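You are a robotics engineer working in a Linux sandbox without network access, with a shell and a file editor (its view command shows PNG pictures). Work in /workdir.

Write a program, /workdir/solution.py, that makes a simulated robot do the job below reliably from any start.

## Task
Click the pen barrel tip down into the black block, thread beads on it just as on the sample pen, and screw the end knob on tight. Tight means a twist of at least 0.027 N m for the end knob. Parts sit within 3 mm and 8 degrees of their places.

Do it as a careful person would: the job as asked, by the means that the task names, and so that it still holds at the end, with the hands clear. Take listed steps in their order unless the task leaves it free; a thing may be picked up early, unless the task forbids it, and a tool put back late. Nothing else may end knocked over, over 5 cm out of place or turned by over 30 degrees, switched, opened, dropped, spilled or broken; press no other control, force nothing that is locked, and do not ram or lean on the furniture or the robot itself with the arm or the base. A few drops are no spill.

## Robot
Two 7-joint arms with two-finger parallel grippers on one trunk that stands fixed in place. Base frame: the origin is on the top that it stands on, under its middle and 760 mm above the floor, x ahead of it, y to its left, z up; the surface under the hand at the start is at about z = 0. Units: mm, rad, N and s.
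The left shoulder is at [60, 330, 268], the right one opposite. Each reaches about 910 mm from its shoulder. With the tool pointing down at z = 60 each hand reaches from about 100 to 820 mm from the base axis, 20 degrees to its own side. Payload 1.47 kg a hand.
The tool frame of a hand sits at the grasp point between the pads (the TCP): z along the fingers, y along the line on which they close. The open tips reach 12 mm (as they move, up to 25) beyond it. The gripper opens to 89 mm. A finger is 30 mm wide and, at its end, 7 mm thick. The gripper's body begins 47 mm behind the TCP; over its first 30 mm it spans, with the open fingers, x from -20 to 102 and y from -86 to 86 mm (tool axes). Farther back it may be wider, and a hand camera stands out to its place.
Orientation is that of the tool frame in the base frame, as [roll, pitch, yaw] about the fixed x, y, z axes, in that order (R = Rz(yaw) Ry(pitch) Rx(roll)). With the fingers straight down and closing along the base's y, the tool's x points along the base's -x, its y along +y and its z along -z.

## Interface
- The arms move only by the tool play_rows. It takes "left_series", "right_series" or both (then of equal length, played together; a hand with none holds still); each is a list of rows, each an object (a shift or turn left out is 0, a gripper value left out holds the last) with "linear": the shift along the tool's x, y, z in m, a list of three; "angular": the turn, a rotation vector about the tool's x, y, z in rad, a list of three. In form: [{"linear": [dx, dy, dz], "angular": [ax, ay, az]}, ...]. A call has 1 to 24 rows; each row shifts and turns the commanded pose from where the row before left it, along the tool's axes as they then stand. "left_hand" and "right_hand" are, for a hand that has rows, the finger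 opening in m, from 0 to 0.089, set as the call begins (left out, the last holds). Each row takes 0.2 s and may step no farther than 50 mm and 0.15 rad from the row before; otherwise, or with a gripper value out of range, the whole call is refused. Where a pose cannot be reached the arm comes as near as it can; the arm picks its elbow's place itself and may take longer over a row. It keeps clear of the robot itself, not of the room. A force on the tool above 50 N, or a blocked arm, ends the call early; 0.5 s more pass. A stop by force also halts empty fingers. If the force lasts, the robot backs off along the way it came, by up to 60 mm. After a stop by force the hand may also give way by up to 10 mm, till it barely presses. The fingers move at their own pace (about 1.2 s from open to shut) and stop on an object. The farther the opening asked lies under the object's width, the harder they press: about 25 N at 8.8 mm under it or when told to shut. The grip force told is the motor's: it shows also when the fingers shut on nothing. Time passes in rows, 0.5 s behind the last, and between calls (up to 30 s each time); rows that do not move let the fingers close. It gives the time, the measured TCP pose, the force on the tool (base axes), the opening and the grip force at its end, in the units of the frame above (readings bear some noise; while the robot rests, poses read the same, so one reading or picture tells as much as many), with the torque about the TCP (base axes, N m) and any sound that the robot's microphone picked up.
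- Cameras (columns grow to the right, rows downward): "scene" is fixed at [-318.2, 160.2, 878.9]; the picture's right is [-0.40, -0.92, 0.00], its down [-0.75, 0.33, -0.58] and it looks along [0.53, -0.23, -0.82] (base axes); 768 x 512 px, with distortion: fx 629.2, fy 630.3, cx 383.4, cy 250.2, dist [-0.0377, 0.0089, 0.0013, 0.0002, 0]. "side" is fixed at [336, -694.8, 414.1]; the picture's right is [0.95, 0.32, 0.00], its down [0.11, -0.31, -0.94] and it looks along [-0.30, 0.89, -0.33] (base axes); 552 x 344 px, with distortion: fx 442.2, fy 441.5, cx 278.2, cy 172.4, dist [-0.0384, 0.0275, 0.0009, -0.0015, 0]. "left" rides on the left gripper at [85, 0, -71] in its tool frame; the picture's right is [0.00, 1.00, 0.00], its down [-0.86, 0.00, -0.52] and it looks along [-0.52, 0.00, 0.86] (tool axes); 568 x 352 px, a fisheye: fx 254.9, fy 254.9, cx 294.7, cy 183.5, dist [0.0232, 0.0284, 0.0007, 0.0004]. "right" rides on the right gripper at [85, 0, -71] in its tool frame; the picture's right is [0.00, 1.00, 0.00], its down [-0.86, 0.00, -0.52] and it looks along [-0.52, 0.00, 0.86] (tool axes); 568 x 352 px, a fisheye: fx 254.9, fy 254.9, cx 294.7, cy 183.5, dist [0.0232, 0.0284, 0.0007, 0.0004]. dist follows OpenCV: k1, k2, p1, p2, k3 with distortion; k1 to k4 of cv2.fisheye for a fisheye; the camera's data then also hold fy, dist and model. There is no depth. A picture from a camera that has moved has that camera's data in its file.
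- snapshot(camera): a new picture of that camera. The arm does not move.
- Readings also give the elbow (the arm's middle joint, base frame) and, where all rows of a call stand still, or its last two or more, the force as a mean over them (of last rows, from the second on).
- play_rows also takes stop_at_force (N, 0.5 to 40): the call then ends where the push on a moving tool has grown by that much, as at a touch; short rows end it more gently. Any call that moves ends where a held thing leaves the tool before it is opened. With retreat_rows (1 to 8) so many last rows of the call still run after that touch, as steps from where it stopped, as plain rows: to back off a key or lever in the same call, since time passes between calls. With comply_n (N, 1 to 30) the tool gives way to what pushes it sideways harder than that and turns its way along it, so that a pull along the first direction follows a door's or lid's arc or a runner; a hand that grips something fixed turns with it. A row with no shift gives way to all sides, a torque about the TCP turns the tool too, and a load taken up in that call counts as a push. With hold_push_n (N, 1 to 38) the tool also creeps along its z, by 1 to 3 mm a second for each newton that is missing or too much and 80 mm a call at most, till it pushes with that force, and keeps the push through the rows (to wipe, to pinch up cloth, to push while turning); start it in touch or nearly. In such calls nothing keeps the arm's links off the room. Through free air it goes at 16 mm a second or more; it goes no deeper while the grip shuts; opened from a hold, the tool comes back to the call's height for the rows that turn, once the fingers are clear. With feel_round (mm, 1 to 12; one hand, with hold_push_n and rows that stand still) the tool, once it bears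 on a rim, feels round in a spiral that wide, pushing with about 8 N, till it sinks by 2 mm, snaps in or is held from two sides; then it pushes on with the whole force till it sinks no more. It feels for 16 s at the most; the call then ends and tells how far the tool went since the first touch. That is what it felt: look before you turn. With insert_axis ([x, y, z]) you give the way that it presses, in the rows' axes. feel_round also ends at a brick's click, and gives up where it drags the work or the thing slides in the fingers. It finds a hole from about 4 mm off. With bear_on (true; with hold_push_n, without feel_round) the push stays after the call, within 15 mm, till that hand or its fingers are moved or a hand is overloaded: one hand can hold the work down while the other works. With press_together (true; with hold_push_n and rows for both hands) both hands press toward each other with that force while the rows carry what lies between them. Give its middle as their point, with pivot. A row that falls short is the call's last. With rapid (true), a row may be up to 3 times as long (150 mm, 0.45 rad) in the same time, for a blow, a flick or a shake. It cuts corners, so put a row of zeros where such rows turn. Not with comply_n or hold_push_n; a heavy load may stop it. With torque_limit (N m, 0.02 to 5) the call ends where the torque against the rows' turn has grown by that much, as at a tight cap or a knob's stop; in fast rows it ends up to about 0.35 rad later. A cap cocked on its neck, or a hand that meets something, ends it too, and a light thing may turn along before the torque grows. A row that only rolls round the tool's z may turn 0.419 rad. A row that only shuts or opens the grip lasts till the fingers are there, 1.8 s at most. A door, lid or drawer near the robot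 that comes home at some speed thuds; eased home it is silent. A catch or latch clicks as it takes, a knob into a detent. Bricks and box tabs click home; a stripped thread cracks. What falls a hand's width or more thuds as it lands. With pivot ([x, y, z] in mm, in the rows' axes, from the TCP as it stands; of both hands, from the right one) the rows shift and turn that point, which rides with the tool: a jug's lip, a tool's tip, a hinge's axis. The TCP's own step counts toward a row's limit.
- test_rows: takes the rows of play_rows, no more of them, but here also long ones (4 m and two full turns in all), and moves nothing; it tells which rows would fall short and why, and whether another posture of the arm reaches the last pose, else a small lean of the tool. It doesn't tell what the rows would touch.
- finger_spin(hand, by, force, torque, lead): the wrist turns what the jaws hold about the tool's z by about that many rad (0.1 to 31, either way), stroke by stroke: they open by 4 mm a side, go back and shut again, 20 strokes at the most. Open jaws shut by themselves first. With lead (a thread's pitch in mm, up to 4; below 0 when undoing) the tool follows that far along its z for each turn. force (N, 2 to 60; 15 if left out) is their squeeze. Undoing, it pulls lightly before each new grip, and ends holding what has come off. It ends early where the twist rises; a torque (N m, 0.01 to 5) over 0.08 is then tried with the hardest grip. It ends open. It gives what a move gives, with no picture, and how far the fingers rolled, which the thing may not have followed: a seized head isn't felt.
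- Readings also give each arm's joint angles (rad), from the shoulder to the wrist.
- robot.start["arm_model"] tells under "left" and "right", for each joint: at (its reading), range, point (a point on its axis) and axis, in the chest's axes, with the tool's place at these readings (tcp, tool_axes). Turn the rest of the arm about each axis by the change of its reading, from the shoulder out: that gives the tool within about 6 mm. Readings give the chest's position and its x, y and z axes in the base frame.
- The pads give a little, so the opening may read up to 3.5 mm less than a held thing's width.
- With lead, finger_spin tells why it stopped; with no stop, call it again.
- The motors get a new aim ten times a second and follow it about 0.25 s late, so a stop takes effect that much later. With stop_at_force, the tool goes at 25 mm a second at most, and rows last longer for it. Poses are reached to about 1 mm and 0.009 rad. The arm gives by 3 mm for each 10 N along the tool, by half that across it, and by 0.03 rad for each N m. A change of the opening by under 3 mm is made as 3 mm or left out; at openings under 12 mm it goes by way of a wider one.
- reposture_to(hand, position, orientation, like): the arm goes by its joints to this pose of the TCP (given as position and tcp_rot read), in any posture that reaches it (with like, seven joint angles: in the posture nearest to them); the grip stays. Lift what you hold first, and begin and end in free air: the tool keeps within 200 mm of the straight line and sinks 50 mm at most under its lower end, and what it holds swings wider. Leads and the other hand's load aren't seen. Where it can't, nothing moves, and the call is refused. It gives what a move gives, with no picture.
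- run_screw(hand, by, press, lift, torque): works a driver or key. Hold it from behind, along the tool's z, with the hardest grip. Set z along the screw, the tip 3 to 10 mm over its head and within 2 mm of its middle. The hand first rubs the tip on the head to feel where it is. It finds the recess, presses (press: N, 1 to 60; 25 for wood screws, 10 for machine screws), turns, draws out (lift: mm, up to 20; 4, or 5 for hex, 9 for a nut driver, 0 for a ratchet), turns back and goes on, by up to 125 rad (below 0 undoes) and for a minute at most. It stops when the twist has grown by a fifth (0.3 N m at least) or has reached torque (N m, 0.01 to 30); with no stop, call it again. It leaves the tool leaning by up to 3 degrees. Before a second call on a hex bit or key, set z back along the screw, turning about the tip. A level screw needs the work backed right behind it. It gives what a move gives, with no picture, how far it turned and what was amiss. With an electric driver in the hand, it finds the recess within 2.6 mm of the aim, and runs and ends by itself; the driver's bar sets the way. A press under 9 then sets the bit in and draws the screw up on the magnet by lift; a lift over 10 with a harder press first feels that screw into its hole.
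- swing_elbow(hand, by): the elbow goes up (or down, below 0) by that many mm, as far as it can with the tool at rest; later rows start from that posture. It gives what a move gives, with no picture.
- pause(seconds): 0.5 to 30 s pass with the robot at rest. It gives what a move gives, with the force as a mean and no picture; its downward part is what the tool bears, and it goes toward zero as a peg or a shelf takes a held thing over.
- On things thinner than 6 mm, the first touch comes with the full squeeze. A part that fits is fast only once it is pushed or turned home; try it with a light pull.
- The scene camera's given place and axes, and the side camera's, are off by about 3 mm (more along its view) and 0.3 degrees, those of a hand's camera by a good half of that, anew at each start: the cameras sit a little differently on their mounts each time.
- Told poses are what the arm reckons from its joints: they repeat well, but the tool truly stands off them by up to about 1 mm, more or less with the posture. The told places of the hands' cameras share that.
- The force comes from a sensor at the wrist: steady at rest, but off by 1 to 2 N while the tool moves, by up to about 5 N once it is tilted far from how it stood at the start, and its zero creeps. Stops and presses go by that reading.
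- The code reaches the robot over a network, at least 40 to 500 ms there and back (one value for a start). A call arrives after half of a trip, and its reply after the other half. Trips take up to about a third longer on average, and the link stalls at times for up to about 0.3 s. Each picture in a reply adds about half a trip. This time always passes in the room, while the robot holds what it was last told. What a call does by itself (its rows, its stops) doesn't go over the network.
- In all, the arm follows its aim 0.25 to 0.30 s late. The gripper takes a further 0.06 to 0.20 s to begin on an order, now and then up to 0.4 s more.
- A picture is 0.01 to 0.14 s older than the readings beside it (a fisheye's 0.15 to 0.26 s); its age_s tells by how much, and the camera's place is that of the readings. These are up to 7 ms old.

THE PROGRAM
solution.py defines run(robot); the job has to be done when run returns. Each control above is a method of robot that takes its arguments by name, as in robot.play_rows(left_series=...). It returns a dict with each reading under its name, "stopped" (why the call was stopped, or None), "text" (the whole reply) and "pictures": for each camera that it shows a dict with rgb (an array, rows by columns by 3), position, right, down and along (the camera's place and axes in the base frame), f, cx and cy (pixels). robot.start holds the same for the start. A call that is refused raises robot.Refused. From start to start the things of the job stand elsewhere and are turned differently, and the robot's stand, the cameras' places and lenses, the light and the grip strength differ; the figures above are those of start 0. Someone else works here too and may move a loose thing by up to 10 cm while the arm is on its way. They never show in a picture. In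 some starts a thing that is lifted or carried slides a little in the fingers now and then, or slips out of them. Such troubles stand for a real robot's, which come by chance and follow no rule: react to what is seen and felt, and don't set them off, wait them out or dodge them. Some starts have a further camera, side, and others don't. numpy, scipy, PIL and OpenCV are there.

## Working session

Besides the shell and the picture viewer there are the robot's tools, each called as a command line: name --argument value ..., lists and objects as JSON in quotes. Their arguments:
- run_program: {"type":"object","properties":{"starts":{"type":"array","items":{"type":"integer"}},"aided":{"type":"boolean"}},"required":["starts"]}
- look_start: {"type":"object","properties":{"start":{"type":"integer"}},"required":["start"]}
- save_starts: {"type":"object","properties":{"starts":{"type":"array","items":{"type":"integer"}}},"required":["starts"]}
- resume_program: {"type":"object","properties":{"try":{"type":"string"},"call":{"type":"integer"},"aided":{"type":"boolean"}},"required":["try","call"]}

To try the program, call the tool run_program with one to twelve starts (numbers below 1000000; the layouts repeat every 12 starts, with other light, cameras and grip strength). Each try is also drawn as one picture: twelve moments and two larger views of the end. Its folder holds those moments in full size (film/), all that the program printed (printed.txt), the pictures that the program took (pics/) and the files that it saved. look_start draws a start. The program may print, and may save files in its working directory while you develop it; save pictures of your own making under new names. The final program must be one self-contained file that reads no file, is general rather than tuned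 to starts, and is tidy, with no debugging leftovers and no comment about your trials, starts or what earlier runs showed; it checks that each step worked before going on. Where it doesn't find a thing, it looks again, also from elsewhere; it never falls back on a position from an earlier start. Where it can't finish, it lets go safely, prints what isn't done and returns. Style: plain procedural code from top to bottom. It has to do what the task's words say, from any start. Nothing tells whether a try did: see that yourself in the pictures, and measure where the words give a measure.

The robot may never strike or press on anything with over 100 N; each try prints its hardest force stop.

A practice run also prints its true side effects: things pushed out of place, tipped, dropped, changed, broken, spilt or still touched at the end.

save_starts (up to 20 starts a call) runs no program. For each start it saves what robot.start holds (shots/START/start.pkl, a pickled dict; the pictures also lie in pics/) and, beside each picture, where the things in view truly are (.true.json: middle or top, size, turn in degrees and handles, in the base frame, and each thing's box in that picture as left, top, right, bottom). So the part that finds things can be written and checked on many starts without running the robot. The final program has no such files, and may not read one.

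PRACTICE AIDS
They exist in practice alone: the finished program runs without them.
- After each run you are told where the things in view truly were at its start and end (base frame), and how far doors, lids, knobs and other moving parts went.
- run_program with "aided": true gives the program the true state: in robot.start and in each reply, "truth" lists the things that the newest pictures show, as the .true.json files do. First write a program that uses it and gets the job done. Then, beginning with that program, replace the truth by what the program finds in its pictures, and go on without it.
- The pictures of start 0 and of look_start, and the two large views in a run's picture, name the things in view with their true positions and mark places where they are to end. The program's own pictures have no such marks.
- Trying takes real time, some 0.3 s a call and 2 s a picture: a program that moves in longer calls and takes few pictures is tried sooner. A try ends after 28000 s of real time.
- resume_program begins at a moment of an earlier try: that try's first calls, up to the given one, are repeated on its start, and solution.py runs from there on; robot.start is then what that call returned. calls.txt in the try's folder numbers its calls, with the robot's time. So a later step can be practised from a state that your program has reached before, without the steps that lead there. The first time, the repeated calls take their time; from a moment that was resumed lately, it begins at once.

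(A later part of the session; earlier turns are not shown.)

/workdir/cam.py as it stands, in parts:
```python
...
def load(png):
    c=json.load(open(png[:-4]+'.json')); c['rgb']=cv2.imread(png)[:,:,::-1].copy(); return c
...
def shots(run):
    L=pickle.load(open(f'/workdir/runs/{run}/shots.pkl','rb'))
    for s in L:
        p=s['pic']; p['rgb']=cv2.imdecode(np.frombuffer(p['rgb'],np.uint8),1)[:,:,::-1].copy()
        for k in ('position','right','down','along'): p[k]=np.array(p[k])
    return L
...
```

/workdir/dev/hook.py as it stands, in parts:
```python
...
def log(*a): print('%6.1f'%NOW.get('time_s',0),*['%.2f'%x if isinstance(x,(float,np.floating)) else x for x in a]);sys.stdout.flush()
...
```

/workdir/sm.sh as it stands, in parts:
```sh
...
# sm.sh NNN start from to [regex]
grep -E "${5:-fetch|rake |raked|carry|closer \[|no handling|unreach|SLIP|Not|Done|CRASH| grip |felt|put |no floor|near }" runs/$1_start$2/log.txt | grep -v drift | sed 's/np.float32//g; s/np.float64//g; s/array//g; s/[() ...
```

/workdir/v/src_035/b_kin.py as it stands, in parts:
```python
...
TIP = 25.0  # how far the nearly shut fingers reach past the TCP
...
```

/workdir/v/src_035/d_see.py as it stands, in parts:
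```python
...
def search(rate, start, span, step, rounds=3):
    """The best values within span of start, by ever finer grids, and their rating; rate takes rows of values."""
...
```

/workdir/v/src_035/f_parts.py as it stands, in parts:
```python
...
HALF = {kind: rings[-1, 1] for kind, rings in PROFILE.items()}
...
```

run_program --starts '[204,205,206,207,208,209,210,211]' --aided true

```text
start 204: the program ran to its end; ended at 194 s after 155 calls; force stops 0; side effects: none; picture: runs/036_start204/film.png
truly, at the start (base frame, mm): steel pen block middle [164.0, 2.0, 24.0], turned -104.0 degrees; round bead middle [79.0, 159.0, 12.0], turned -94.0 degrees; spacer bead middle [42.0, 246.0, 9.0], turned -94.0 degrees; round bead middle [125.0, 198.0, 12.0], turned -94.0 degrees; spacer bead middle [33.0, 121.0, 9.0], turned -94.0 degrees; round bead middle [85.0, 243.0, 12.0], turned -94.0 degrees; spacer bead middle [122.0, 156.0, 9.0], turned -94.0 degrees; round bead middle [39.0, 204.0, 12.0], turned -94.0 degrees; spacer bead middle [76.0, 117.0, 9.0], turned -94.0 degrees; round bead middle [118.0, 114.0, 12.0], turned -94.0 degrees; pen barrel middle [93.0, -114.0, 20.0], turned -144.0 degrees; end knob middle [82.0, 201.0, 13.0], turned -94.0 degrees; sample pen middle [202.0, 140.0, 100.0], turned -90.0 degrees; toy brick box middle [359.0, 248.0, 15.0], turned -170.0 degrees; small eraser middle [421.0, 289.0, 5.0], turned -17.0 degrees; flamingo pencil pouch flap middle [340.0, 72.0, 13.0], turned to -0.0 degrees (shut 0.0, open 40.0)
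truly, at the end (base frame, mm): steel pen block middle [164.0, 2.0, 24.0], turned -104.0 degrees; round bead middle [79.0, 159.0, 12.0], turned -94.0 degrees; spacer bead middle [42.0, 246.0, 9.0], turned -94.0 degrees; round bead middle [125.0, 198.0, 12.0], turned -94.0 degrees; spacer bead middle [33.0, 121.0, 9.0], turned -94.0 degrees; round bead middle [85.0, 243.0, 12.0], turned -94.0 degrees; spacer bead middle [122.0, 156.0, 9.0], turned -94.0 degrees; round bead middle [39.0, 204.0, 12.0], turned -94.0 degrees; spacer bead middle [76.0, 117.0, 9.0], turned -94.0 degrees; round bead middle [118.0, 114.0, 12.0], turned -94.0 degrees; pen barrel middle [153.0, -9.0, 118.0], turned 136.0 degrees; end knob middle [82.0, 201.0, 13.0], turned -94.0 degrees; ink pad middle [460.0, 680.0, 8.0], turned -90.0 degrees; filled resin mould middle [505.0, -450.0, 7.0], turned -90.0 degrees; postal scale middle [310.0, -510.0, 9.0], turned -90.0 degrees; order card middle [270.0, 610.0, 0.0], turned -86.0 degrees
truly, parts that move: flamingo pencil pouch flap turns from 0 (shut) to 40 (open) degrees: -0 at the start, -0 to -0 on the way, -0 at the end; flamingo pencil pouch zip slider slides from 0 (shut) to 209 (open) mm: 0 at the start, 0 to 0 on the way, 0 at the end; mesh zip pouch zip slider slides from 0 (shut) to 181 (open) mm: 0 at the start, 0 to 0 on the way, 0 at the end; mesh zip pouch flap turns from 0 (shut) to 40 (open) degrees: -0 at the start, -0 to -0 on the way, -0 at the end; postal scale tare button slides from 0 (shut) to 2 (open) mm: -0 at the start, -0 to -0 on the way, -0 at the end

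start 205: the program ran to its end; ended at 171 s after 127 calls; force stops 0; side effects: none; picture: runs/036_start205/film.png
truly, at the start (base frame, mm): steel pen block middle [103.0, 18.0, 24.0], turned -94.0 degrees; round bead middle [85.0, 149.0, 12.0], turned -87.0 degrees; spacer bead middle [39.0, 231.0, 9.0], turned -87.0 degrees; round bead middle [126.0, 193.0, 12.0], turned -87.0 degrees; spacer bead middle [44.0, 105.0, 9.0], turned -87.0 degrees; round bead middle [81.0, 233.0, 12.0], turned -87.0 degrees; spacer bead middle [128.0, 151.0, 9.0], turned -87.0 degrees; round bead middle [40.0, 189.0, 12.0], turned -87.0 degrees; spacer bead middle [87.0, 107.0, 9.0], turned -87.0 degrees; round bead middle [130.0, 109.0, 12.0], turned -87.0 degrees; pen barrel middle [90.0, -115.0, 20.0], turned 179.0 degrees; end knob middle [83.0, 191.0, 13.0], turned -87.0 degrees; rubber stamp middle [480.0, 550.0, 39.0], turned -80.0 degrees; sample pen middle [202.0, 140.0, 100.0], turned -90.0 degrees; small eraser middle [421.0, 289.0, 5.0], turned -17.0 degrees; flower key charm middle [453.0, 267.0, 7.0], turned -90.0 degrees
truly, at the end (base frame, mm): steel pen block middle [103.0, 18.0, 24.0], turned -94.0 degrees; round bead middle [85.0, 149.0, 12.0], turned -87.0 degrees; spacer bead middle [39.0, 231.0, 9.0], turned -87.0 degrees; round bead middle [126.0, 193.0, 12.0], turned -87.0 degrees; spacer bead middle [44.0, 105.0, 9.0], turned -87.0 degrees; round bead middle [81.0, 233.0, 12.0], turned -87.0 degrees; spacer bead middle [128.0, 151.0, 9.0], turned -87.0 degrees; round bead middle [40.0, 189.0, 12.0], turned -87.0 degrees; spacer bead middle [87.0, 107.0, 9.0], turned -87.0 degrees; round bead middle [130.0, 109.0, 12.0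], turned -87.0 degrees; pen barrel middle [104.0, 18.0, 95.0], turned 146.0 degrees; end knob middle [83.0, 191.0, 13.0], turned -87.0 degrees; rubber stamp middle [480.0, 550.0, 39.0], turned -80.0 degrees; ink pad middle [460.0, 680.0, 8.0], turned -90.0 degrees; filled resin mould middle [505.0, -450.0, 7.0], turned -90.0 degrees; postal scale middle [310.0, -510.0, 9.0], turned -90.0 degrees
truly, parts that move: flamingo pencil pouch flap turns from 0 (shut) to 40 (open) degrees: -0 at the start, -0 to -0 on the way, -0 at the end; flamingo pencil pouch zip slider slides from 0 (shut) to 209 (open) mm: 0 at the start, 0 to 0 on the way, 0 at the end; mesh zip pouch zip slider slides from 0 (shut) to 181 (open) mm: 0 at the start, 0 to 0 on the way, 0 at the end; mesh zip pouch flap turns from 0 (shut) to 40 (open) degrees: -0 at the start, -0 to -0 on the way, -0 at the end; postal scale tare button slides from 0 (shut) to 2 (open) mm: -0 at the start, -0 to -0 on the way, -0 at the end; badge press lever turns from -80 (shut) to 6 (open) degrees: -80 at the start, -80 to -80 on the way, -80 at the end
solution.py:409: UserWarning: Gimbal lock detected. Setting third angle to zero since it is not possible to uniquely determine all angles.
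  if not travel(robot, hand, posture) and arrived(hand, *ways[which][0], within=10):

start 206: the program ran to its end; ended at 195 s after 163 calls; force stops 0; side effects: none; picture: runs/036_start206/film.png
truly, at the start (base frame, mm): steel pen block middle [90.0, -77.0, 24.0], turned -90.0 degrees; round bead middle [22.0, 130.0, 12.0], turned -95.0 degrees; spacer bead middle [-13.0, 218.0, 9.0], turned -95.0 degrees; round bead middle [69.0, 168.0, 12.0], turned -95.0 degrees; spacer bead middle [-24.0, 92.0, 9.0], turned -95.0 degrees; round bead middle [30.0, 214.0, 12.0], turned -95.0 degrees; spacer bead middle [65.0, 126.0, 9.0], turned -95.0 degrees; round bead middle [-17.0, 176.0, 12.0], turned -95.0 degrees; spacer bead middle [19.0, 88.0, 9.0], turned -95.0 degrees; round bead middle [61.0, 84.0, 12.0], turned -95.0 degrees; pen barrel middle [79.0, -187.0, 20.0], turned -160.0 degrees; end knob middle [26.0, 172.0, 13.0], turned -95.0 degrees; flamingo pencil pouch zip slider middle [346.0, 119.0, 25.0], slid to 0.0 (shut 0.0, open 209.0); rubber stamp middle [430.0, 500.0, 39.0], turned -80.0 degrees; beaded pen middle [431.0, 20.0, 13.0], turned -108.0 degrees; sample pen middle [152.0, 90.0, 100.0], turned -90.0 degrees
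truly, at the end (base frame, mm): steel pen block middle [90.0, -77.0, 24.0], turned -90.0 degrees; round bead middle [22.0, 130.0, 12.0], turned -95.0 degrees; spacer bead middle [-13.0, 218.0, 9.0], turned -95.0 degrees; round bead middle [69.0, 168.0, 12.0], turned -95.0 degrees; spacer bead middle [-24.0, 92.0, 9.0], turned -95.0 degrees; round bead middle [30.0, 214.0, 12.0], turned -95.0 degrees; spacer bead middle [65.0, 126.0, 9.0], turned -95.0 degrees; round bead middle [-17.0, 176.0, 12.0], turned -95.0 degrees; spacer bead middle [19.0, 88.0, 9.0], turned -95.0 degrees; round bead middle [61.0, 84.0, 12.0], turned -95.0 degrees; pen barrel middle [78.0, -73.0, 119.0], turned 154.0 degrees; end knob middle [26.0, 172.0, 13.0], turned -95.0 degrees; rubber stamp middle [430.0, 500.0, 39.0], turned -80.0 degrees; ink pad middle [410.0, 630.0, 8.0], turned -90.0 degrees; filled resin mould middle [455.0, -500.0, 7.0], turned -90.0 degrees; badge blank middle [590.0, 540.0, 3.0], turned -90.0 degrees
truly, parts that move: flamingo pencil pouch zip slider slides from 0 (shut) to 209 (open) mm: 0 at the start, 0 to 0 on the way, 0 at the end; badge press lever turns from -80 (shut) to 6 (open) degrees: -80 at the start, -80 to -80 on the way, -80 at the end; flamingo pencil pouch flap turns from 0 (shut) to 40 (open) degrees: -0 at the start, -0 to -0 on the way, -0 at the end; mesh zip pouch zip slider slides from 0 (shut) to 181 (open) mm: 0 at the start, 0 to 0 on the way, 0 at the end

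start 207: the program ran to its end; ended at 323 s after 216 calls; force stops 0; side effects: none; picture: runs/036_start207/film.png
truly, at the start (base frame, mm): steel pen block middle [103.0, -61.0, 24.0], turned -74.0 degrees; round bead middle [19.0, 135.0, 12.0], turned -91.0 degrees; spacer bead middle [-23.0, 219.0, 9.0], turned -91.0 degrees; round bead middle [63.0, 176.0, 12.0], turned -91.0 degrees; spacer bead middle [-25.0, 93.0, 9.0], turned -91.0 degrees; round bead middle [20.0, 219.0, 12.0], turned -91.0 degrees; spacer bead middle [62.0, 134.0, 9.0], turned -91.0 degrees; round bead middle [-23.0, 177.0, 12.0], turned -91.0 degrees; spacer bead middle [18.0, 93.0, 9.0], turned -91.0 degrees; round bead middle [61.0, 92.0, 12.0], turned -91.0 degrees; pen barrel middle [-39.0, -155.0, 20.0], turned 147.0 degrees; end knob middle [20.0, 177.0, 13.0], turned -91.0 degrees; beaded pen middle [431.0, 20.0, 13.0], turned -108.0 degrees; rainbow slider bag middle [500.0, 0.0, 7.0], turned -90.0 degrees; blossom lanyard middle [484.0, 65.0, 6.0], turned -90.0 degrees; mesh gift bag middle [449.0, -7.0, 1.0], turned -90.0 degrees
truly, at the end (base frame, mm): steel pen block middle [103.0, -61.0, 24.0], turned -74.0 degrees; round bead middle [19.0, 135.0, 12.0], turned -91.0 degrees; spacer bead middle [-23.0, 219.0, 9.0], turned -91.0 degrees; round bead middle [63.0, 176.0, 12.0], turned -91.0 degrees; spacer bead middle [-25.0, 93.0, 9.0], turned -91.0 degrees; round bead middle [20.0, 219.0, 12.0], turned -91.0 degrees; spacer bead middle [62.0, 134.0, 9.0], turned -91.0 degrees; round bead middle [-23.0, 177.0, 12.0], turned -91.0 degrees; spacer bead middle [18.0, 93.0, 9.0], turned -91.0 degrees; round bead middle [61.0, 92.0, 12.0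], turned -91.0 degrees; pen barrel middle [263.0, 140.0, 10.0], turned 108.0 degrees; end knob middle [20.0, 177.0, 13.0], turned -91.0 degrees; badge press lever middle [772.0, 630.0, 250.0], turned to -80.0 degrees (shut -80.0, open 6.0); rubber stamp middle [430.0, 500.0, 39.0], turned -80.0 degrees; ink pad middle [410.0, 630.0, 8.0], turned -90.0 degrees; filled resin mould middle [455.0, -500.0, 7.0], turned -90.0 degrees
truly, parts that move: badge press lever turns from -80 (shut) to 6 (open) degrees: -80 at the start, -80 to -80 on the way, -80 at the end; flamingo pencil pouch flap turns from 0 (shut) to 40 (open) degrees: -0 at the start, -0 to -0 on the way, -0 at the end; flamingo pencil pouch zip slider slides from 0 (shut) to 209 (open) mm: 0 at the start, 0 to 0 on the way, 0 at the end; mesh zip pouch zip slider slides from 0 (shut) to 181 (open) mm: 0 at the start, 0 to 0 on the way, 0 at the end

start 208: the program ran to its end; ended at 274 s after 220 calls; force stops 1, the hardest at 50 N; side effects: none; picture: runs/036_start208/film.png
truly, at the start (base frame, mm): steel pen block middle [159.0, -9.0, 24.0], turned -110.0 degrees; round bead middle [59.0, 150.0, 12.0], turned -72.0 degrees; spacer bead middle [-9.0, 216.0, 9.0], turned -72.0 degrees; round bead middle [86.0, 203.0, 12.0], turned -72.0 degrees; spacer bead middle [31.0, 96.0, 9.0], turned -72.0 degrees; round bead middle [32.0, 230.0, 12.0], turned -72.0 degrees; spacer bead middle [100.0, 163.0, 9.0], turned -72.0 degrees; round bead middle [5.0, 176.0, 12.0], turned -72.0 degrees; spacer bead middle [72.0, 110.0, 9.0], turned -72.0 degrees; round bead middle [113.0, 124.0, 12.0], turned -72.0 degrees; pen barrel middle [90.0, -124.0, 20.0], turned 148.0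 degrees; end knob middle [45.0, 190.0, 13.0], turned -72.0 degrees; sample pen middle [202.0, 140.0, 100.0], turned -90.0 degrees; flamingo pencil pouch flap middle [340.0, 72.0, 13.0], turned to -0.0 degrees (shut 0.0, open 40.0); gem painting kit middle [417.0, 11.0, 10.0], turned -90.0 degrees; beaded pen middle [481.0, 70.0, 13.0], turned -108.0 degrees
truly, at the end (base frame, mm): steel pen block middle [159.0, -9.0, 24.0], turned -110.0 degrees; round bead middle [59.0, 150.0, 12.0], turned -72.0 degrees; spacer bead middle [-9.0, 216.0, 9.0], turned -72.0 degrees; round bead middle [86.0, 203.0, 12.0], turned -72.0 degrees; spacer bead middle [31.0, 96.0, 9.0], turned -72.0 degrees; round bead middle [32.0, 230.0, 12.0], turned -72.0 degrees; spacer bead middle [100.0, 163.0, 9.0], turned -72.0 degrees; round bead middle [5.0, 176.0, 12.0], turned -72.0 degrees; spacer bead middle [72.0, 110.0, 9.0], turned -72.0 degrees; round bead middle [113.0, 124.0, 12.0], turned -72.0 degrees; pen barrel middle [155.0, 109.0, 6.0], turned -163.0 degrees; end knob middle [45.0, 190.0, 13.0], turned -72.0 degrees; rubber stamp middle [480.0, 550.0, 39.0], turned -80.0 degrees; ink pad middle [460.0, 680.0, 8.0], turned -90.0 degrees; filled resin mould middle [505.0, -450.0, 7.0], turned -90.0 degrees; badge blank middle [640.0, 590.0, 3.0], turned -90.0 degrees
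truly, parts that move: flamingo pencil pouch flap turns from 0 (shut) to 40 (open) degrees: -0 at the start, -0 to -0 on the way, -0 at the end; flamingo pencil pouch zip slider slides from 0 (shut) to 209 (open) mm: 0 at the start, 0 to 0 on the way, 0 at the end; mesh zip pouch zip slider slides from 0 (shut) to 181 (open) mm: 0 at the start, 0 to 0 on the way, 0 at the end; mesh zip pouch flap turns from 0 (shut) to 40 (open) degrees: -0 at the start, -0 to -0 on the way, -0 at the end; postal scale tare button slides from 0 (shut) to 2 (open) mm: -0 at the start, -0 to -0 on the way, -0 at the end; badge press lever turns from -80 (shut) to 6 (open) degrees: -80 at the start, -80 to -80 on the way, -80 at the end

start 209: the program ran to its end; ended at 418 s after 335 calls; force stops 0; side effects: none; picture: runs/036_start209/film.png
truly, at the start (base frame, mm): steel pen block middle [107.0, -65.0, 24.0], turned -107.0 degrees; round bead middle [6.0, 131.0, 12.0], turned -93.0 degrees; spacer bead middle [-33.0, 217.0, 9.0], turned -93.0 degrees; round bead middle [51.0, 171.0, 12.0], turned -93.0 degrees; spacer bead middle [-39.0, 92.0, 9.0], turned -93.0 degrees; round bead middle [10.0, 215.0, 12.0], turned -93.0 degrees; spacer bead middle [49.0, 129.0, 9.0], turned -93.0 degrees; round bead middle [-35.0, 175.0, 12.0], turned -93.0 degrees; spacer bead middle [4.0, 89.0, 9.0], turned -93.0 degrees; round bead middle [47.0, 87.0, 12.0], turned -93.0 degrees; pen barrel middle [40.0, -167.0, 20.0], turned -164.0 degrees; end knob middle [8.0, 173.0, 13.0], turned -93.0 degrees; beaded pen middle [431.0, 20.0, 13.0], turned -108.0 degrees; flamingo pencil pouch zip slider middle [346.0, 119.0, 25.0], slid to 0.0 (shut 0.0, open 209.0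); rubber stamp middle [430.0, 500.0, 39.0], turned -80.0 degrees; sample pen middle [152.0, 90.0, 100.0], turned -90.0 degrees
truly, at the end (base frame, mm): steel pen block middle [107.0, -65.0, 24.0], turned -107.0 degrees; round bead middle [6.0, 131.0, 12.0], turned -93.0 degrees; spacer bead middle [-33.0, 217.0, 9.0], turned -93.0 degrees; round bead middle [51.0, 171.0, 12.0], turned -93.0 degrees; spacer bead middle [-39.0, 92.0, 9.0], turned -93.0 degrees; round bead middle [10.0, 215.0, 12.0], turned -93.0 degrees; spacer bead middle [49.0, 129.0, 9.0], turned -93.0 degrees; round bead middle [-35.0, 175.0, 12.0], turned -93.0 degrees; spacer bead middle [4.0, 89.0, 9.0], turned -93.0 degrees; round bead middle [47.0, 87.0, 12.0], turned -93.0 degrees; pen barrel middle [0.0, -64.0, 6.0], turned 112.0 degrees; end knob middle [8.0, 173.0, 13.0], turned -93.0 degrees; rubber stamp middle [430.0, 500.0, 39.0], turned -80.0 degrees; ink pad middle [410.0, 630.0, 8.0], turned -90.0 degrees; filled resin mould middle [455.0, -500.0, 7.0], turned -90.0 degrees; badge blank middle [590.0, 540.0, 3.0], turned -90.0 degrees
truly, parts that move: flamingo pencil pouch zip slider slides from 0 (shut) to 209 (open) mm: 0 at the start, 0 to 0 on the way, 0 at the end; badge press lever turns from -80 (shut) to 6 (open) degrees: -80 at the start, -80 to -80 on the way, -80 at the end; flamingo pencil pouch flap turns from 0 (shut) to 40 (open) degrees: -0 at the start, -0 to -0 on the way, -0 at the end; mesh zip pouch zip slider slides from 0 (shut) to 181 (open) mm: 0 at the start, 0 to 0 on the way, 0 at the end; stapler arm turns from 0 (shut) to 9 (open) degrees: -0 at the start, -0 to -0 on the way, -0 at the end; badge press die slide slides from 0 (shut) to 85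 (open) mm: 85 at the start, 85 to 85 on the way, 85 at the end; mesh zip pouch flap turns from 0 (shut) to 40 (open) degrees: -0 at the start, -0 to -0 on the way, -0 at the end

start 210: the program ran to its end; ended at 360 s after 239 calls; force stops 4, the hardest at 56 N; side effects: none; picture: runs/036_start210/film.png
truly, at the start (base frame, mm): steel pen block middle [108.0, 11.0, 24.0], turned -89.0 degrees; round bead middle [55.0, 155.0, 12.0], turned -101.0 degrees; spacer bead middle [29.0, 245.0, 9.0], turned -101.0 degrees; round bead middle [105.0, 187.0, 12.0], turned -101.0 degrees; spacer bead middle [4.0, 122.0, 9.0], turned -101.0 degrees; round bead middle [71.0, 237.0, 12.0], turned -101.0 degrees; spacer bead middle [97.0, 146.0, 9.0], turned -101.0 degrees; round bead middle [21.0, 204.0, 12.0], turned -101.0 degrees; spacer bead middle [47.0, 113.0, 9.0], turned -101.0 degrees; round bead middle [89.0, 105.0, 12.0], turned -101.0 degrees; pen barrel middle [142.0, -113.0, 20.0], turned 155.0 degrees; end knob middle [63.0, 196.0, 13.0], turned -101.0 degrees; rainbow slider bag middle [550.0, 50.0, 7.0], turned -90.0 degrees; beaded pen middle [481.0, 70.0, 13.0], turned -108.0 degrees; mesh gift bag middle [499.0, 43.0, 1.0], turned -90.0 degrees; satin pouch middle [461.0, 30.0, 2.0], turned -90.0 degrees
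truly, at the end (base frame, mm): steel pen block middle [108.0, 11.0, 24.0], turned -89.0 degrees; round bead middle [55.0, 155.0, 12.0], turned -101.0 degrees; spacer bead middle [29.0, 245.0, 9.0], turned -101.0 degrees; round bead middle [105.0, 187.0, 12.0], turned -101.0 degrees; spacer bead middle [4.0, 122.0, 9.0], turned -101.0 degrees; round bead middle [71.0, 237.0, 12.0], turned -101.0 degrees; spacer bead middle [97.0, 146.0, 9.0], turned -101.0 degrees; round bead middle [21.0, 204.0, 12.0], turned -101.0 degrees; spacer bead middle [47.0, 113.0, 9.0], turned -101.0 degrees; round bead middle [89.0, 105.0, 12.0], turned -101.0 degrees; pen barrel middle [156.0, -7.0, 6.0], turned -30.0 degrees; end knob middle [63.0, 196.0, 13.0], turned -101.0 degrees; rubber stamp middle [480.0, 550.0, 39.0], turned -80.0 degrees; ink pad middle [460.0, 680.0, 8.0], turned -90.0 degrees; filled resin mould middle [505.0, -450.0, 7.0], turned -90.0 degrees; badge blank middle [640.0, 590.0, 3.0], turned -90.0 degrees
truly, parts that move: flamingo pencil pouch flap turns from 0 (shut) to 40 (open) degrees: -0 at the start, -0 to -0 on the way, -0 at the end; mesh zip pouch zip slider slides from 0 (shut) to 181 (open) mm: 0 at the start, 0 to 0 on the way, 0 at the end; mesh zip pouch flap turns from 0 (shut) to 40 (open) degrees: -0 at the start, -0 to -0 on the way, -0 at the end; flamingo pencil pouch zip slider slides from 0 (shut) to 209 (open) mm: 0 at the start, 0 to 0 on the way, 0 at the end; postal scale tare button slides from 0 (shut) to 2 (open) mm: -0 at the start, -0 to -0 on the way, -0 at the end; badge press lever turns from -80 (shut) to 6 (open) degrees: -80 at the start, -80 to -80 on the way, -80 at the end

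start 211: the program ran to its end; ended at 381 s after 237 calls; force stops 0; side effects: none; picture: runs/036_start211/film.png
truly, at the start (base frame, mm): steel pen block middle [166.0, 9.0, 24.0], turned -105.0 degrees; round bead middle [19.0, 138.0, 12.0], turned -82.0 degrees; spacer bead middle [-35.0, 215.0, 9.0], turned -82.0 degrees; round bead middle [56.0, 185.0, 12.0], turned -82.0 degrees; spacer bead middle [-18.0, 91.0, 9.0], turned -82.0 degrees; round bead middle [7.0, 221.0, 12.0], turned -82.0 degrees; spacer bead middle [61.0, 144.0, 9.0], turned -82.0 degrees; round bead middle [-29.0, 174.0, 12.0], turned -82.0 degrees; spacer bead middle [24.0, 96.0, 9.0], turned -82.0 degrees; round bead middle [67.0, 102.0, 12.0], turned -82.0 degrees; pen barrel middle [43.0, -113.0, 20.0], turned 160.0 degrees; end knob middle [13.0, 180.0, 13.0], turned -82.0 degrees; rubber stamp middle [480.0, 550.0, 39.0], turned -80.0 degrees; beaded pen middle [481.0, 70.0, 13.0], turned -108.0 degrees; gem painting kit middle [417.0, 11.0, 10.0], turned -90.0 degrees; satin pouch middle [461.0, 30.0, 2.0], turned -90.0 degrees
truly, at the end (base frame, mm): steel pen block middle [166.0, 9.0, 24.0], turned -105.0 degrees; round bead middle [19.0, 138.0, 12.0], turned -82.0 degrees; spacer bead middle [-35.0, 215.0, 9.0], turned -82.0 degrees; round bead middle [56.0, 185.0, 12.0], turned -82.0 degrees; spacer bead middle [-18.0, 91.0, 9.0], turned -82.0 degrees; round bead middle [7.0, 221.0, 12.0], turned -82.0 degrees; spacer bead middle [61.0, 144.0, 9.0], turned -82.0 degrees; round bead middle [-29.0, 174.0, 12.0], turned -82.0 degrees; spacer bead middle [24.0, 96.0, 9.0], turned -82.0 degrees; round bead middle [67.0, 102.0, 12.0], turned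 -82.0 degrees; pen barrel middle [83.0, -101.0, 6.0], turned 57.0 degrees; end knob middle [13.0, 180.0, 13.0], turned -82.0 degrees; rubber stamp middle [480.0, 550.0, 39.0], turned -80.0 degrees; ink pad middle [460.0, 680.0, 8.0], turned -90.0 degrees; filled resin mould middle [505.0, -450.0, 7.0], turned -90.0 degrees; postal scale middle [310.0, -510.0, 9.0], turned -90.0 degrees
truly, parts that move: flamingo pencil pouch flap turns from 0 (shut) to 40 (open) degrees: -0 at the start, -0 to -0 on the way, -0 at the end; flamingo pencil pouch zip slider slides from 0 (shut) to 209 (open) mm: 0 at the start, 0 to 0 on the way, 0 at the end; mesh zip pouch zip slider slides from 0 (shut) to 181 (open) mm: 0 at the start, 0 to 0 on the way, 0 at the end; mesh zip pouch flap turns from 0 (shut) to 40 (open) degrees: -0 at the start, -0 to -0 on the way, -0 at the end; postal scale tare button slides from 0 (shut) to 2 (open) mm: -0 at the start, -0 to -0 on the way, -0 at the end; badge press lever turns from -80 (shut) to 6 (open) degrees: -80 at the start, -80 to -80 on the way, -80 at the end
```

```bash
cd /workdir && for s in 204 205 206 207 208; do echo == $s; grep -v ' shot \| go [a-z]* score\|drift\|tight\|layout' runs/036_start$s/log.txt | sed 's/np.float32//g; s/np.float64//g; s/  */ /g' | tail -n +5 | cut -c1-170 | head -24; done
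```

```text
== 204
 50.5 block [164. 2.25 48. ] -14.38 6.56 TRUE steel [164.0, 2.0, 24.0] off [ 0. 0.2 24. ] tilt 0
 59.2 SLIP on purpose 3 [185.3 7.5 313.1]
 88.9 barrel [ 44.54 29.36 6. 169.33] 1.27
 108.7 barrel [ 52.39 -5.83 19.5 -175.57] 0.99
 128.3 barrel [ 28.15 -24.13 6. -168.01] 1.25
 149.2 barrel [ 41.19 29.48 6. 169.46] 1.28
 169.1 barrel [ 32.7 0.36 6. -176.71] 1.07
Not done the barrel does not go into the block
== 205
 56.4 block [104.25 16.75 48. ] -4.38 6.67 TRUE steel [103.0, 18.0, 24.0] off [ 1.2 -1.2 24. ] tilt 0
 57.7 SLIP on purpose 2 [203. 61.6 289.8]
 90.2 barrel [ 186.6 37.74 6. -120.85] 3.73
 90.2 barrel choices [(10, 'left', 8), (15, 'left', 0), (8, 'left', 14), (0, 'right', 8), (-2, 'right', 0), (7, 'right', 14)]
 105.2 barrel near [ 187.35 36.24 6. -120.85] 4.38 TRUE pen b [175.0, 17.0, 6.0] off [-0.5 -2.2 0. ] tilt 90
 115.0 barrel held True 12.50
 119.7 block [104. 16.25 48. ] -4.38 6.42 TRUE steel [103.0, 18.0, 24.0] off [ 1. -1.8 24. ] tilt 0
 125.0 hole [-1. 1.25] 4.19 gap 12.50 az 145.62 -4.38
 139.9 feed True 33.50 [0.8 0.8 8. ]
 165.4 rod True 180.90
Done
== 206
 51.6 block [ 90.75 -77.25 48. ] -0.62 7.41 TRUE steel [90.0, -77.0, 24.0] off [ 0.8 -0.2 24. ] tilt 0
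 60.8 SLIP on purpose 3 [ 86.2 -81.3 313. ]
 90.5 barrel [ 78.89 85.17 6. -179.48] 0.55
 110.2 barrel [ 82.66 120.41 12. 154.96] 0.47
 129.8 barrel [-50. -30.57 6. 159.66] 1.27
 150.5 barrel [ 81.12 79.91 6. -169.3 ] 0.62
 170.1 barrel [ 78.14 120.71 6. 154.64] 0.50
Not done the barrel does not go into the block
== 207
 76.9 barrel [ -62.34 -143.01 19.5 -30.48] 3.53
 76.9 barrel choices [(15, 'left', 15), (15, 'left', 25), (8, 'left', 35), (15, 'left', 5), (-91, 'right', 15), (-151, 'right', 25), (-432, 'right', 35), (-49, 'right', 5
 93.5 barrel near [ -59.84 -141.76 19.5 -32.98] 4.79 TRUE pen b [-39.0, -155.0, 20.0] off [ 0.1 -0.4 -0.5] tilt 90
 104.2 barrel held True 12.80
 113.3 block [ 67.25 209. 48. ] -45.00 3.76 TRUE steel [103.0, -61.0, 24.0] off [-35.8 270. 24. ] tilt 0
 114.8 SLIP on purpose 2 [259.7 57.8 290. ]
 120.1 block [345. 124. 48.] -45.62 4.31 TRUE steel [103.0, -61.0, 24.0] off [242. 185. 24.] tilt 0
 126.2 block [ 62.25 207.25 48. ] 30.00 3.42 TRUE steel [103.0, -61.0, 24.0] off [-40.8 268.2 24. ] tilt 0
 130.9 block [104.5 -57. 48. ] 15.00 5.02 TRUE steel [103.0, -61.0, 24.0] off [ 1.5 4. 24. ] tilt 0
 138.7 block [102. -60.25 48. ] 15.62 7.70 TRUE steel [103.0, -61.0, 24.0] off [-1. 0.8 24. ] tilt 0
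 180.3 barrel [240.69 129.22 19.5 24.29] 3.86
 180.3 barrel choices [(15, 'left', 15), (15, 'left', 25), (11, 'left', 35), (15, 'left', 5), (15, 'right', 15), (15, 'right', 25), (12, 'right', 35), (15, 'right', 5)]
 196.8 barrel near [237.19 129.47 6. 21.54] 4.87 TRUE pen b [263.0, 140.0, 10.0] off [-2.6 -1.4 -4. ] tilt 87
 200.3 barrel held False 24.90
 200.3 barrel [237.19 129.47 6. 21.54] 4.87
 200.3 barrel choices [(15, 'left', 8), (15, 'left', 0), (15, 'left', 14), (15, 'right', 8), (15, 'right', 0), (15, 'right', 14)]
 205.9 barrel near [237.19 129.97 6. 21.54] 5.17 TRUE pen b [263.0, 140.0, 10.0] off [-2.6 -0.9 -4. ] tilt 87
 217.0 barrel held False 24.90
 247.6 barrel [241.57 127.8 19.5 22.82] 3.96
 247.6 barrel choices [(15, 'left', 15), (15, 'left', 25), (11, 'left', 35), (15, 'left', 5), (15, 'right', 15), (15, 'right', 25), (12, 'right', 35), (15, 'right', 5)]
 263.4 barrel near [237.07 129.8 6. 21.82] 4.71 TRUE pen b [263.0, 140.0, 10.0] off [-2.7 -0.9 -4. ] tilt 87
 267.0 barrel held False 24.90
 267.0 barrel [237.07 129.8 6. 21.82] 4.71
 267.0 barrel choices [(15, 'left', 8), (15, 'left', 0), (15, 'left', 14), (15, 'right', 8), (15, 'right', 0), (15, 'right', 14)]
== 208
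 54.1 block [159.25 -11.25 48. ] -20.62 6.99 TRUE steel [159.0, -9.0, 24.0] off [ 0.2 -2.2 24. ] tilt 0
 59.0 SLIP on purpose 3 [189.3 -19.4 312.8]
 87.6 barrel [160.09 86.22 6. 107.74] 3.59
 87.6 barrel choices [(-19, 'left', 8), (3, 'left', 0), (-36, 'left', 14), (-1, 'right', 8), (4, 'right', 0), (-4, 'right', 14)]
 96.1 barrel near [161.84 85.47 6. 106.99] 5.18 TRUE pen b [155.0, 109.0, 6.0] off [-0.5 0.4 0. ] tilt 90
 105.1 barrel held False 24.90
 124.4 barrel [159.9 86.05 6. 108.16] 3.53
 124.4 barrel choices [(-19, 'left', 8), (3, 'left', 0), (-36, 'left', 14), (-1, 'right', 8), (4, 'right', 0), (-4, 'right', 14)]
 132.9 barrel near [161.9 84.55 6. 106.66] 5.27 TRUE pen b [155.0, 109.0, 6.0] off [-0.3 -0.5 0. ] tilt 90
 141.8 barrel held False 24.90
 160.3 barrel [160.35 86.58 6. 107.92] 3.72
 160.3 barrel choices [(-19, 'left', 8), (3, 'left', 0), (-37, 'left', 14), (-2, 'right', 8), (3, 'right', 0), (-4, 'right', 14)]
 168.9 barrel near [161.85 84.83 6. 107.17] 5.29 TRUE pen b [155.0, 109.0, 6.0] off [-0.5 -0.3 0. ] tilt 90
 175.8 barrel held False 24.90
 194.9 barrel [160.18 86.05 6. 108.38] 3.68
 194.9 barrel choices [(-19, 'left', 8), (3, 'left', 0), (-36, 'left', 14), (-1, 'right', 8), (3, 'right', 0), (-4, 'right', 14)]
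 203.4 barrel near [161.68 85.3 6. 106.88] 5.18 TRUE pen b [155.0, 109.0, 6.0] off [-0.6 0.2 0. ] tilt 90
 212.2 barrel held False 25.30
 231.8 barrel [159.73 87.54 6. 107.85] 3.61
 231.8 barrel choices [(-20, 'left', 8), (2, 'left', 0), (-37, 'left', 14), (-2, 'right', 8), (2, 'right', 0), (-4, 'right', 14)]
 240.1 barrel near [160.98 85.04 6. 106.85] 5.12 TRUE pen b [155.0, 109.0, 6.0] off [-1.3 -0. 0. ] tilt 90
 249.1 barrel held False 25.30
Not done the barrel does not go into the block
```

```bash
cd /workdir && for s in 209 210 211; do echo == $s; grep -v ' shot \| go [a-z]* score\|drift\|tight\|layout' runs/036_start$s/log.txt | sed 's/np.float32//g; s/np.float64//g; s/  */ /g' | tail -n +5 | cut -c1-170 | head -22; done
```

```text
== 209
 56.2 block [107.5 -63.25 48. ] -17.50 6.37 TRUE steel [107.0, -65.0, 24.0] off [ 0.5 1.8 24. ] tilt 0
 58.3 SLIP on purpose 2 [299.3 57.4 290.3]
 63.0 block [106.25 -64. 48. ] -17.50 7.59 TRUE steel [107.0, -65.0, 24.0] off [-0.8 1. 24. ] tilt 0
 70.1 block [108.5 -63.5 48. ] -16.88 7.11 TRUE steel [107.0, -65.0, 24.0] off [ 1.5 1.5 24. ] tilt 0
 105.3 barrel [225.77 94. 6. 45. ] 3.51
 105.3 barrel choices [(15, 'left', 8), (15, 'left', 0), (15, 'left', 14), (15, 'right', 8), (15, 'right', 0), (15, 'right', 14)]
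 119.1 barrel near [224.77 91.25 6. 43.25] 3.76 TRUE pen b [245.0, 108.0, 12.0] off [-2. 0.4 -6. ] tilt 85
 128.9 barrel held False 25.20
 156.6 barrel [226.45 93.31 6. 44.47] 3.27
 156.6 barrel choices [(15, 'left', 8), (15, 'left', 0), (15, 'left', 14), (15, 'right', 8), (15, 'right', 0), (15, 'right', 14)]
 169.9 barrel near [224.95 90.56 6. 43.72] 3.53 TRUE pen b [244.0, 107.0, 10.0] off [-1. 0.8 -4. ] tilt 86
 172.9 barrel held False 25.20
 172.9 barrel [224.95 90.56 6. 43.72] 3.53
 172.9 barrel choices [(15, 'left', 8), (15, 'left', 0), (15, 'left', 14), (15, 'right', 8), (15, 'right', 0), (15, 'right', 14)]
 177.7 barrel near [225.2 90.31 6. 43.22] 3.71 TRUE pen b [244.0, 107.0, 10.0] off [-0.6 0.4 -4. ] tilt 86
 187.7 barrel held False 25.20
 214.0 barrel [224.97 92.17 6. 45.07] 3.39
 214.0 barrel choices [(15, 'left', 8), (14, 'left', 0), (15, 'left', 14), (15, 'right', 8), (15, 'right', 0), (15, 'right', 14)]
 227.1 barrel near [224.97 90.42 6. 43.57] 3.68 TRUE pen b [244.0, 107.0, 10.0] off [-0.9 0.7 -4. ] tilt 86
 236.9 barrel held False 25.20
 264.0 barrel [225.14 91.74 6. 44.38] 3.31
 264.0 barrel choices [(15, 'left', 8), (15, 'left', 0), (15, 'left', 14), (15, 'right', 8), (15, 'right', 0), (15, 'right', 14)]
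== 210
 65.0 block [ 86.25 195.5 48. ] 9.38 4.94 TRUE steel [108.0, 11.0, 24.0] off [-21.8 184.5 24. ] tilt 0
 66.5 SLIP on purpose 2 [198.3 25.7 289.4]
 71.6 block [105.75 10. 48. ] 0.00 6.84 TRUE steel [108.0, 11.0, 24.0] off [-2.2 -1. 24. ] tilt 0
 77.7 block [108. 11.5 48. ] 0.62 6.99 TRUE steel [108.0, 11.0, 24.0] off [ 0. 0.5 24. ] tilt 0
 116.2 barrel [ 166.67 15.14 6. -119.77] 3.88
 116.2 barrel choices [(2, 'left', 8), (2, 'left', 0), (2, 'left', 14), (1, 'right', 8), (-12, 'right', 0), (1, 'right', 14)]
 132.0 barrel near [ 168.92 16.89 6. -119.77] 4.64 TRUE pen b [156.0, -7.0, 6.0] off [0.5 2.2 0. ] tilt 90
 140.5 barrel held False 25.20
 172.6 barrel [ 167. 14.89 6. -119.22] 3.81
 172.6 barrel choices [(2, 'left', 8), (2, 'left', 0), (2, 'left', 14), (-2, 'right', 8), (-14, 'right', 0), (1, 'right', 14)]
 188.9 barrel near [ 168. 14.14 6. -119.22] 4.12 TRUE pen b [156.0, -7.0, 6.0] off [-0.2 -0.7 0. ] tilt 90
 197.2 barrel held False 25.20
 230.6 barrel [ 166.19 15.12 6. -119.87] 3.88
 230.6 barrel choices [(2, 'left', 8), (2, 'left', 0), (2, 'left', 14), (1, 'right', 8), (-12, 'right', 0), (1, 'right', 14)]
 245.5 barrel near [ 168.69 16.12 6. -120.12] 4.26 TRUE pen b [156.0, -7.0, 6.0] off [0.1 1.5 0. ] tilt 90
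 249.2 barrel held False 25.20
 249.2 barrel [ 168.69 16.12 6. -120.12] 4.26
 249.2 barrel choices [(3, 'left', 8), (4, 'left', 0), (3, 'left', 14), (1, 'right', 8), (-11, 'right', 0), (1, 'right', 14)]
 255.4 barrel near [ 167.69 14.62 6. -119.87] 4.69 TRUE pen b [156.0, -7.0, 6.0] off [-0.8 -0.1 0. ] tilt 90
 265.0 barrel held False 25.20
 296.2 barrel [ 166.52 14.16 6. -119.52] 3.77
 296.2 barrel choices [(2, 'left', 8), (2, 'left', 0), (2, 'left', 14), (0, 'right', 8), (-13, 'right', 0), (1, 'right', 14)]
== 211
 58.6 SLIP on purpose 1 [ 41.2 -96.7 277.5]
 65.4 block [166.25 9.75 48. ] -14.38 7.98 TRUE steel [166.0, 9.0, 24.0] off [ 0.2 0.8 24. ] tilt 0
 106.0 barrel [ 61.62 -90.15 6. -33.31] 3.93
 106.0 barrel choices [(15, 'left', 8), (12, 'left', 0), (15, 'left', 14), (-2, 'right', 8), (2, 'right', 0), (-8, 'right', 14)]
 125.5 barrel near [ 62.12 -87.4 6. -33.06] 4.70 TRUE pen b [83.0, -101.0, 6.0] off [ 0.1 -0. 0. ] tilt 90
 135.8 barrel held False 25.20
 170.3 barrel [ 60.34 -88.8 6. -33. ] 4.13
 170.3 barrel choices [(15, 'left', 8), (11, 'left', 0), (15, 'left', 14), (-1, 'right', 8), (1, 'right', 0), (-8, 'right', 14)]
 187.8 barrel near [ 62.09 -85.8 6. -33.25] 4.86 TRUE pen b [83.0, -101.0, 6.0] off [-0. 1.5 0. ] tilt 90
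 198.7 barrel held False 25.20
 234.6 barrel [ 61.89 -89.69 6. -33.62] 3.77
 234.6 barrel choices [(15, 'left', 8), (12, 'left', 0), (15, 'left', 14), (-2, 'right', 8), (2, 'right', 0), (-8, 'right', 14)]
 251.6 barrel near [ 61.39 -86.19 6. -33.12] 4.83 TRUE pen b [83.0, -101.0, 6.0] off [-0.7 1.2 0. ] tilt 90
 255.5 barrel held False 25.20
 255.5 barrel [ 61.39 -86.19 6. -33.12] 4.83
 255.5 barrel choices [(15, 'left', 8), (9, 'left', 0), (15, 'left', 14), (2, 'right', 8), (1, 'right', 0), (2, 'right', 14)]
 261.4 barrel near [ 62.14 -87.44 6. -32.87] 4.80 TRUE pen b [83.0, -101.0, 6.0] off [ 0.1 -0. 0. ] tilt 90
 271.9 barrel held False 25.20
 306.2 barrel [ 61.06 -90.22 6. -32.8 ] 4.15
 306.2 barrel choices [(15, 'left', 8), (12, 'left', 0), (15, 'left', 14), (-3, 'right', 8), (2, 'right', 0), (-8, 'right', 14)]
 324.7 barrel near [ 61.56 -86.72 6. -33.3 ] 4.86 TRUE pen b [83.0, -101.0, 6.0] off [-0.5 0.6 0. ] tilt 90
 335.5 barrel held False 25.20
```

```bash
cd /workdir && for r in 030_start156 033_start156 034_start180 034_start182 035_start195; do echo "== $r"; grep -B7 "SLIP \[" runs/$r/log.txt | grep -v "drift\|shot" | cut -c1-110; t=$(grep "SLIP \[" runs/$r/log.txt | awk '{print $1}'); awk -v t=$t '$2+0>=t-12 && $2+0<=t+0.1 {printf "%s:%s ", $2, $4}' runs/$r/calls.txt; echo; grep -c " grip [0-9]" <(awk -v t=$t '$1+0<=t' runs/$r/log.txt); done
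```

```text
== 030_start156
 578.6   extra [125.8  103.55   6.  ] 0.93 [84.  2. 10.] least misfit 1.40
 578.6   extra [ 21.68 109.28   6.  ] 0.59 [87.  1. 10.] least misfit 2.06
 578.6 fetch spacer [ 98.77 165.23   6.  ] (np.float32(3.438654), array([0., 0., 1.])) attempt 9
 592.5 go right score 28 az -165
 594.7 near spacer [-1.72 -0.37  0.  ] [1.52 2.37 1.59] [80. 14. 68.] misfit 0.35 TRUE space [99.0, 165.0, 9.0
 603.5 grip 12.10 floor 0.10
 608.9 SLIP [146.8  60.9 240.9] stopped (right hand): the held thing left the tool; the commanded pose is now 
597.4:play_rows 598.3:play_rows 600.4:play_rows 601.2:play_rows 602.1:play_rows 603.5:play_rows 604.4:play_rows 606.2:play_rows 608.9:reposture_to 
2
== 033_start156
 237.3 on? round 1.02
 239.5 fetch spacer [ 32.05 121.38   6.  ] (np.float32(1.7201548), array([0., 0., 1.])) attempt 0
 241.4 go right score 29 az 15
 243.6 near spacer [-0.28 -0.85  0.  ] [2.56 2.95 1.8 ] [92. -1.  1.] misfit 1.00 TRUE space [33.0, 121.0, 9.0
 252.3 grip 12.10 floor 0.30
 255.3 SLIP [ 31.1 121.4 281.5] stopped in row 6 (right hand): the held thing left the tool; the commanded pos
243.6:play_rows 244.7:pause 244.9:snapshot 246.3:play_rows 247.2:play_rows 249.2:play_rows 250.1:play_rows 250.9:play_rows 252.3:play_rows 253.2:play_rows 255.3:play_rows 
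4
== 034_start180
 695.7 carry out right (-45, -13) put lean -45 [ 53.23 229.88   6.  ] [0. 0. 1.]
 709.8 go right score 17 az 120
 711.8 near spacer [ 0.55 -0.63  0.  ] [2.65 3.59 2.41] [85.  7. 64.] misfit 0.75 TRUE space [54.0, 229.0, 9.0
 717.8 floor force [ 1.3 -0.9  0.6]
 719.3 grip 12.30 floor 0.02 now 0.22 [ 1.8 -0.4  0.6]
 722.1 detour right -42.98 24 3
 731.8 SLIP [-171.8  252.6  567.5] stopped (right hand): the held thing left the tool; the commanded pose is n
720.1:play_rows 722.1:play_rows 726.5:reposture_to 728.0:reposture_to 729.7:reposture_to 731.8:reposture_to 
10
== 034_start182
 332.1 fetch spacer [-23.66  92.12   6.  ] (np.float32(2.6729562), array([0., 0., 1.])) attempt 0
 332.1 carry out right (12, 11) put lean 12 [-23.66  92.12   6.  ] [0. 0. 1.]
 343.3 go right score 19 az 105
 345.2 near spacer [-0.91  0.    0.  ] [1.18 1.45 0.61] [75. -1.  1.] misfit 0.50 TRUE space [-24.0, 92.0, 9.0
 350.6 floor force [ 0.7 -0.1 -0.1]
 351.8 grip 11.90 floor 0.13 now 0.23 [ 0.7 -0.1 -0.1]
 354.5 SLIP [-29.5 108.6 283.8] stopped in row 6 (right hand): the held thing left the tool; the commanded pos
343.3:reposture_to 343.4:test_rows 345.2:play_rows 346.3:pause 346.4:snapshot 347.9:play_rows 348.7:play_rows 350.6:play_rows 351.8:play_rows 352.7:play_rows 354.5:play_rows 
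6
== 035_start195
 194.6 on? round 0.72
 196.5 fetch spacer [-23.12 219.88   6.  ] (np.float32(2.9752614), array([0., 0., 1.])) attempt 0
 201.3 go right score 17 az 120
 205.3 near spacer [0.43 0.43 0.  ] [1.63 2.18 1.81] [78. 13. 67.] misfit 0.15 TRUE space [-23.0, 219.0, 9.0] 
 211.7 grip 12.00 floor 0.30 now 0.50 [-0.1  0.5  0.5]
 217.0 go right score 29 az 0
 218.4 SLIP [101.8 -60.3 223.4] stopped in row 1 (right hand): the held thing left the tool; the commanded pos
206.4:pause 206.4:snapshot 207.8:play_rows 208.6:play_rows 210.4:play_rows 211.7:play_rows 212.5:play_rows 214.3:play_rows 217.0:reposture_to 217.8:play_rows 218.4:play_rows 
2
```

```bash
cd /workdir && cat > v/w10.py <<'E'
exec(open('/workdir/dev/lib.py').read())
for d in sorted(glob.glob('runs/03[0-5]_start*')):
    try: L=pickle.load(open(d+'/shots.pkl','rb'))
    except Exception: continue
    out=[];n=0
    for x in L:
        if x['tag']!='bring_to_rod': continue
        p=np.array(x['now']['right_position']);a=Rotation.from_euler('xyz',x['now']['right_tcp_rot']).as_matrix()
        c=[t for t in x['truth'] if t['name'] in('round bead','spacer bead','end knob')]
        if not c: continue
        t=min(c,key=lambda t:np.linalg.norm(t['centre']-p-20*a[:,2]));h=(t['centre']-p)@a
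        k={'r':'round','s':'spacer','e':'knob'}[t['name'][0]];dz=h[2]-(TIP-HALF[k]);n+=1
        if abs(dz)>1.3 or t['tilt']>5: out.append('%s dz%.1f x%.1f t%d'%(k[0],dz,h[0],t['tilt']))
    if out: print(d[5:],n,out[:8])
E
python3 v/w10.py
```

```text
030_start158 10 ['s dz1.3 x-8.7 t0', 'r dz1.5 x3.7 t0']
030_start167 10 ['r dz1.4 x2.6 t0', 'r dz1.3 x2.7 t1', 's dz1.5 x-8.9 t1']
033_start156 7 ['s dz0.4 x2.6 t180']
033_start157 10 ['r dz1.3 x2.2 t0', 'r dz1.8 x3.0 t1', 's dz1.4 x3.8 t0', 'r dz1.6 x3.8 t1', 's dz1.6 x3.4 t1', 'r dz1.8 x3.1 t1']
033_start161 10 ['r dz1.5 x-9.5 t1']
033_start162 10 ['s dz1.5 x1.8 t0', 'r dz1.4 x2.2 t0', 'r dz1.4 x5.0 t0', 's dz1.7 x4.2 t0']
034_start186 14 ['r dz-2.9 x2.8 t0', 'r dz-2.3 x2.7 t0', 'r dz-2.4 x2.8 t0', 'r dz-2.4 x2.6 t0']
034_start191 10 ['r dz1.3 x2.3 t0', 'r dz1.4 x2.2 t0']
035_start192 6 ['r dz0.4 x8.0 t179']
035_start193 11 ['r dz-2.0 x2.6 t1', 's dz1.6 x2.4 t0', 'r dz-1.9 x2.9 t0', 's dz0.2 x3.0 t180']
035_start197 10 ['r dz0.1 x2.2 t180']
035_start198 10 ['r dz-0.6 x1.1 t180']
035_start200 40 ['r dz-2.4 x4.5 t51', 'r dz-2.0 x4.4 t51', 'r dz-1.6 x4.8 t51', 'r dz-1.2 x4.3 t51', 'r dz-1.7 x4.1 t51', 'r dz-1.8 x4.1 t51', 'r dz-2.8 x4.7 t54', 'r dz-2.3 x4.9 t54']
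035_start201 10 ['r dz0.6 x-9.2 t180']
035_start202 10 ['r dz-0.1 x1.6 t180']
```

```bash
cd /workdir && cat > v/w11.py <<'E'
import glob,re,numpy as np,collections
G=[]
for d in sorted(glob.glob('runs/03[0-5]_start*')):
    L=open(d+'/log.txt').read().split('\n');kind=None
    for i,l in enumerate(L):
        m=re.search(r' fetch (\w+) .*array\(\[(.*?)\]\)',l)
        if m: kind=m[1];up=m[2].strip().endswith('1.')
        m=re.search(r' grip ([\d.]+) floor ([-\d.]+)',l)
        if m and kind=='spacer' and up and 10<float(m[1])<14:
            rest=' '.join(L[i+1:i+6]);G.append((float(m[1]),float(m[2]),'SLIP [' in rest,d[5:]))
print(len(G));print(sorted(collections.Counter(g[0] for g in G).items()));print([g for g in G if g[2]])
print(np.percentile([g[1] for g in G],[5,50,95]))
E
python3 v/w11.py; grep -h " grip 1[23]\." runs/03[45]_start{180,182,195}/log.txt | cut -c1-80 | head -20
```

```text
133
[(11.9, 10), (12.0, 40), (12.1, 3), (12.2, 8), (12.3, 1), (12.4, 3), (12.5, 4), (12.7, 20), (12.8, 22), (12.9, 18), (13.0, 4)]
[(12.1, 0.1, True, '030_start156'), (12.1, 0.3, True, '033_start156'), (12.3, 0.02, True, '034_start180'), (11.9, 0.13, True, '034_start182'), (12.0, 0.3, True, '035_start195')]
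[-0.252  0.2    0.712]
 187.5 grip 12.70 floor 0.20 now 0.50 [ 0.6 -0.5  0. ]
 249.8 grip 12.70 floor 0.20 now 0.20 [ 0.3 -0.3 -0.3]
 454.6 grip 12.70 floor 0.40 now 0.50 [ 0.5 -0.4  0.1]
 719.3 grip 12.30 floor 0.02 now 0.22 [ 1.8 -0.4  0.6]
 620.5 grip 13.00 floor 0.20 now 0.30 [ 0.7 -0.5  0.3]
 211.7 grip 12.00 floor 0.30 now 0.50 [-0.1  0.5  0.5]
 272.6 grip 12.00 floor 0.40 now 0.70 [ 0.2 -0.1  1.4]
 341.2 grip 12.00 floor 0.28 now 0.28 [-0.2 -0.2  0.5]
 419.6 grip 12.70 floor 0.10 now 0.00 [-0.2  0.2 -0.1]
 480.4 grip 12.70 floor 0.30 now 0.40 [-0.2 -0.2  0. ]
 536.6 grip 12.70 floor 0.20 now 0.20 [-0.2 -0.1 -0.3]
```

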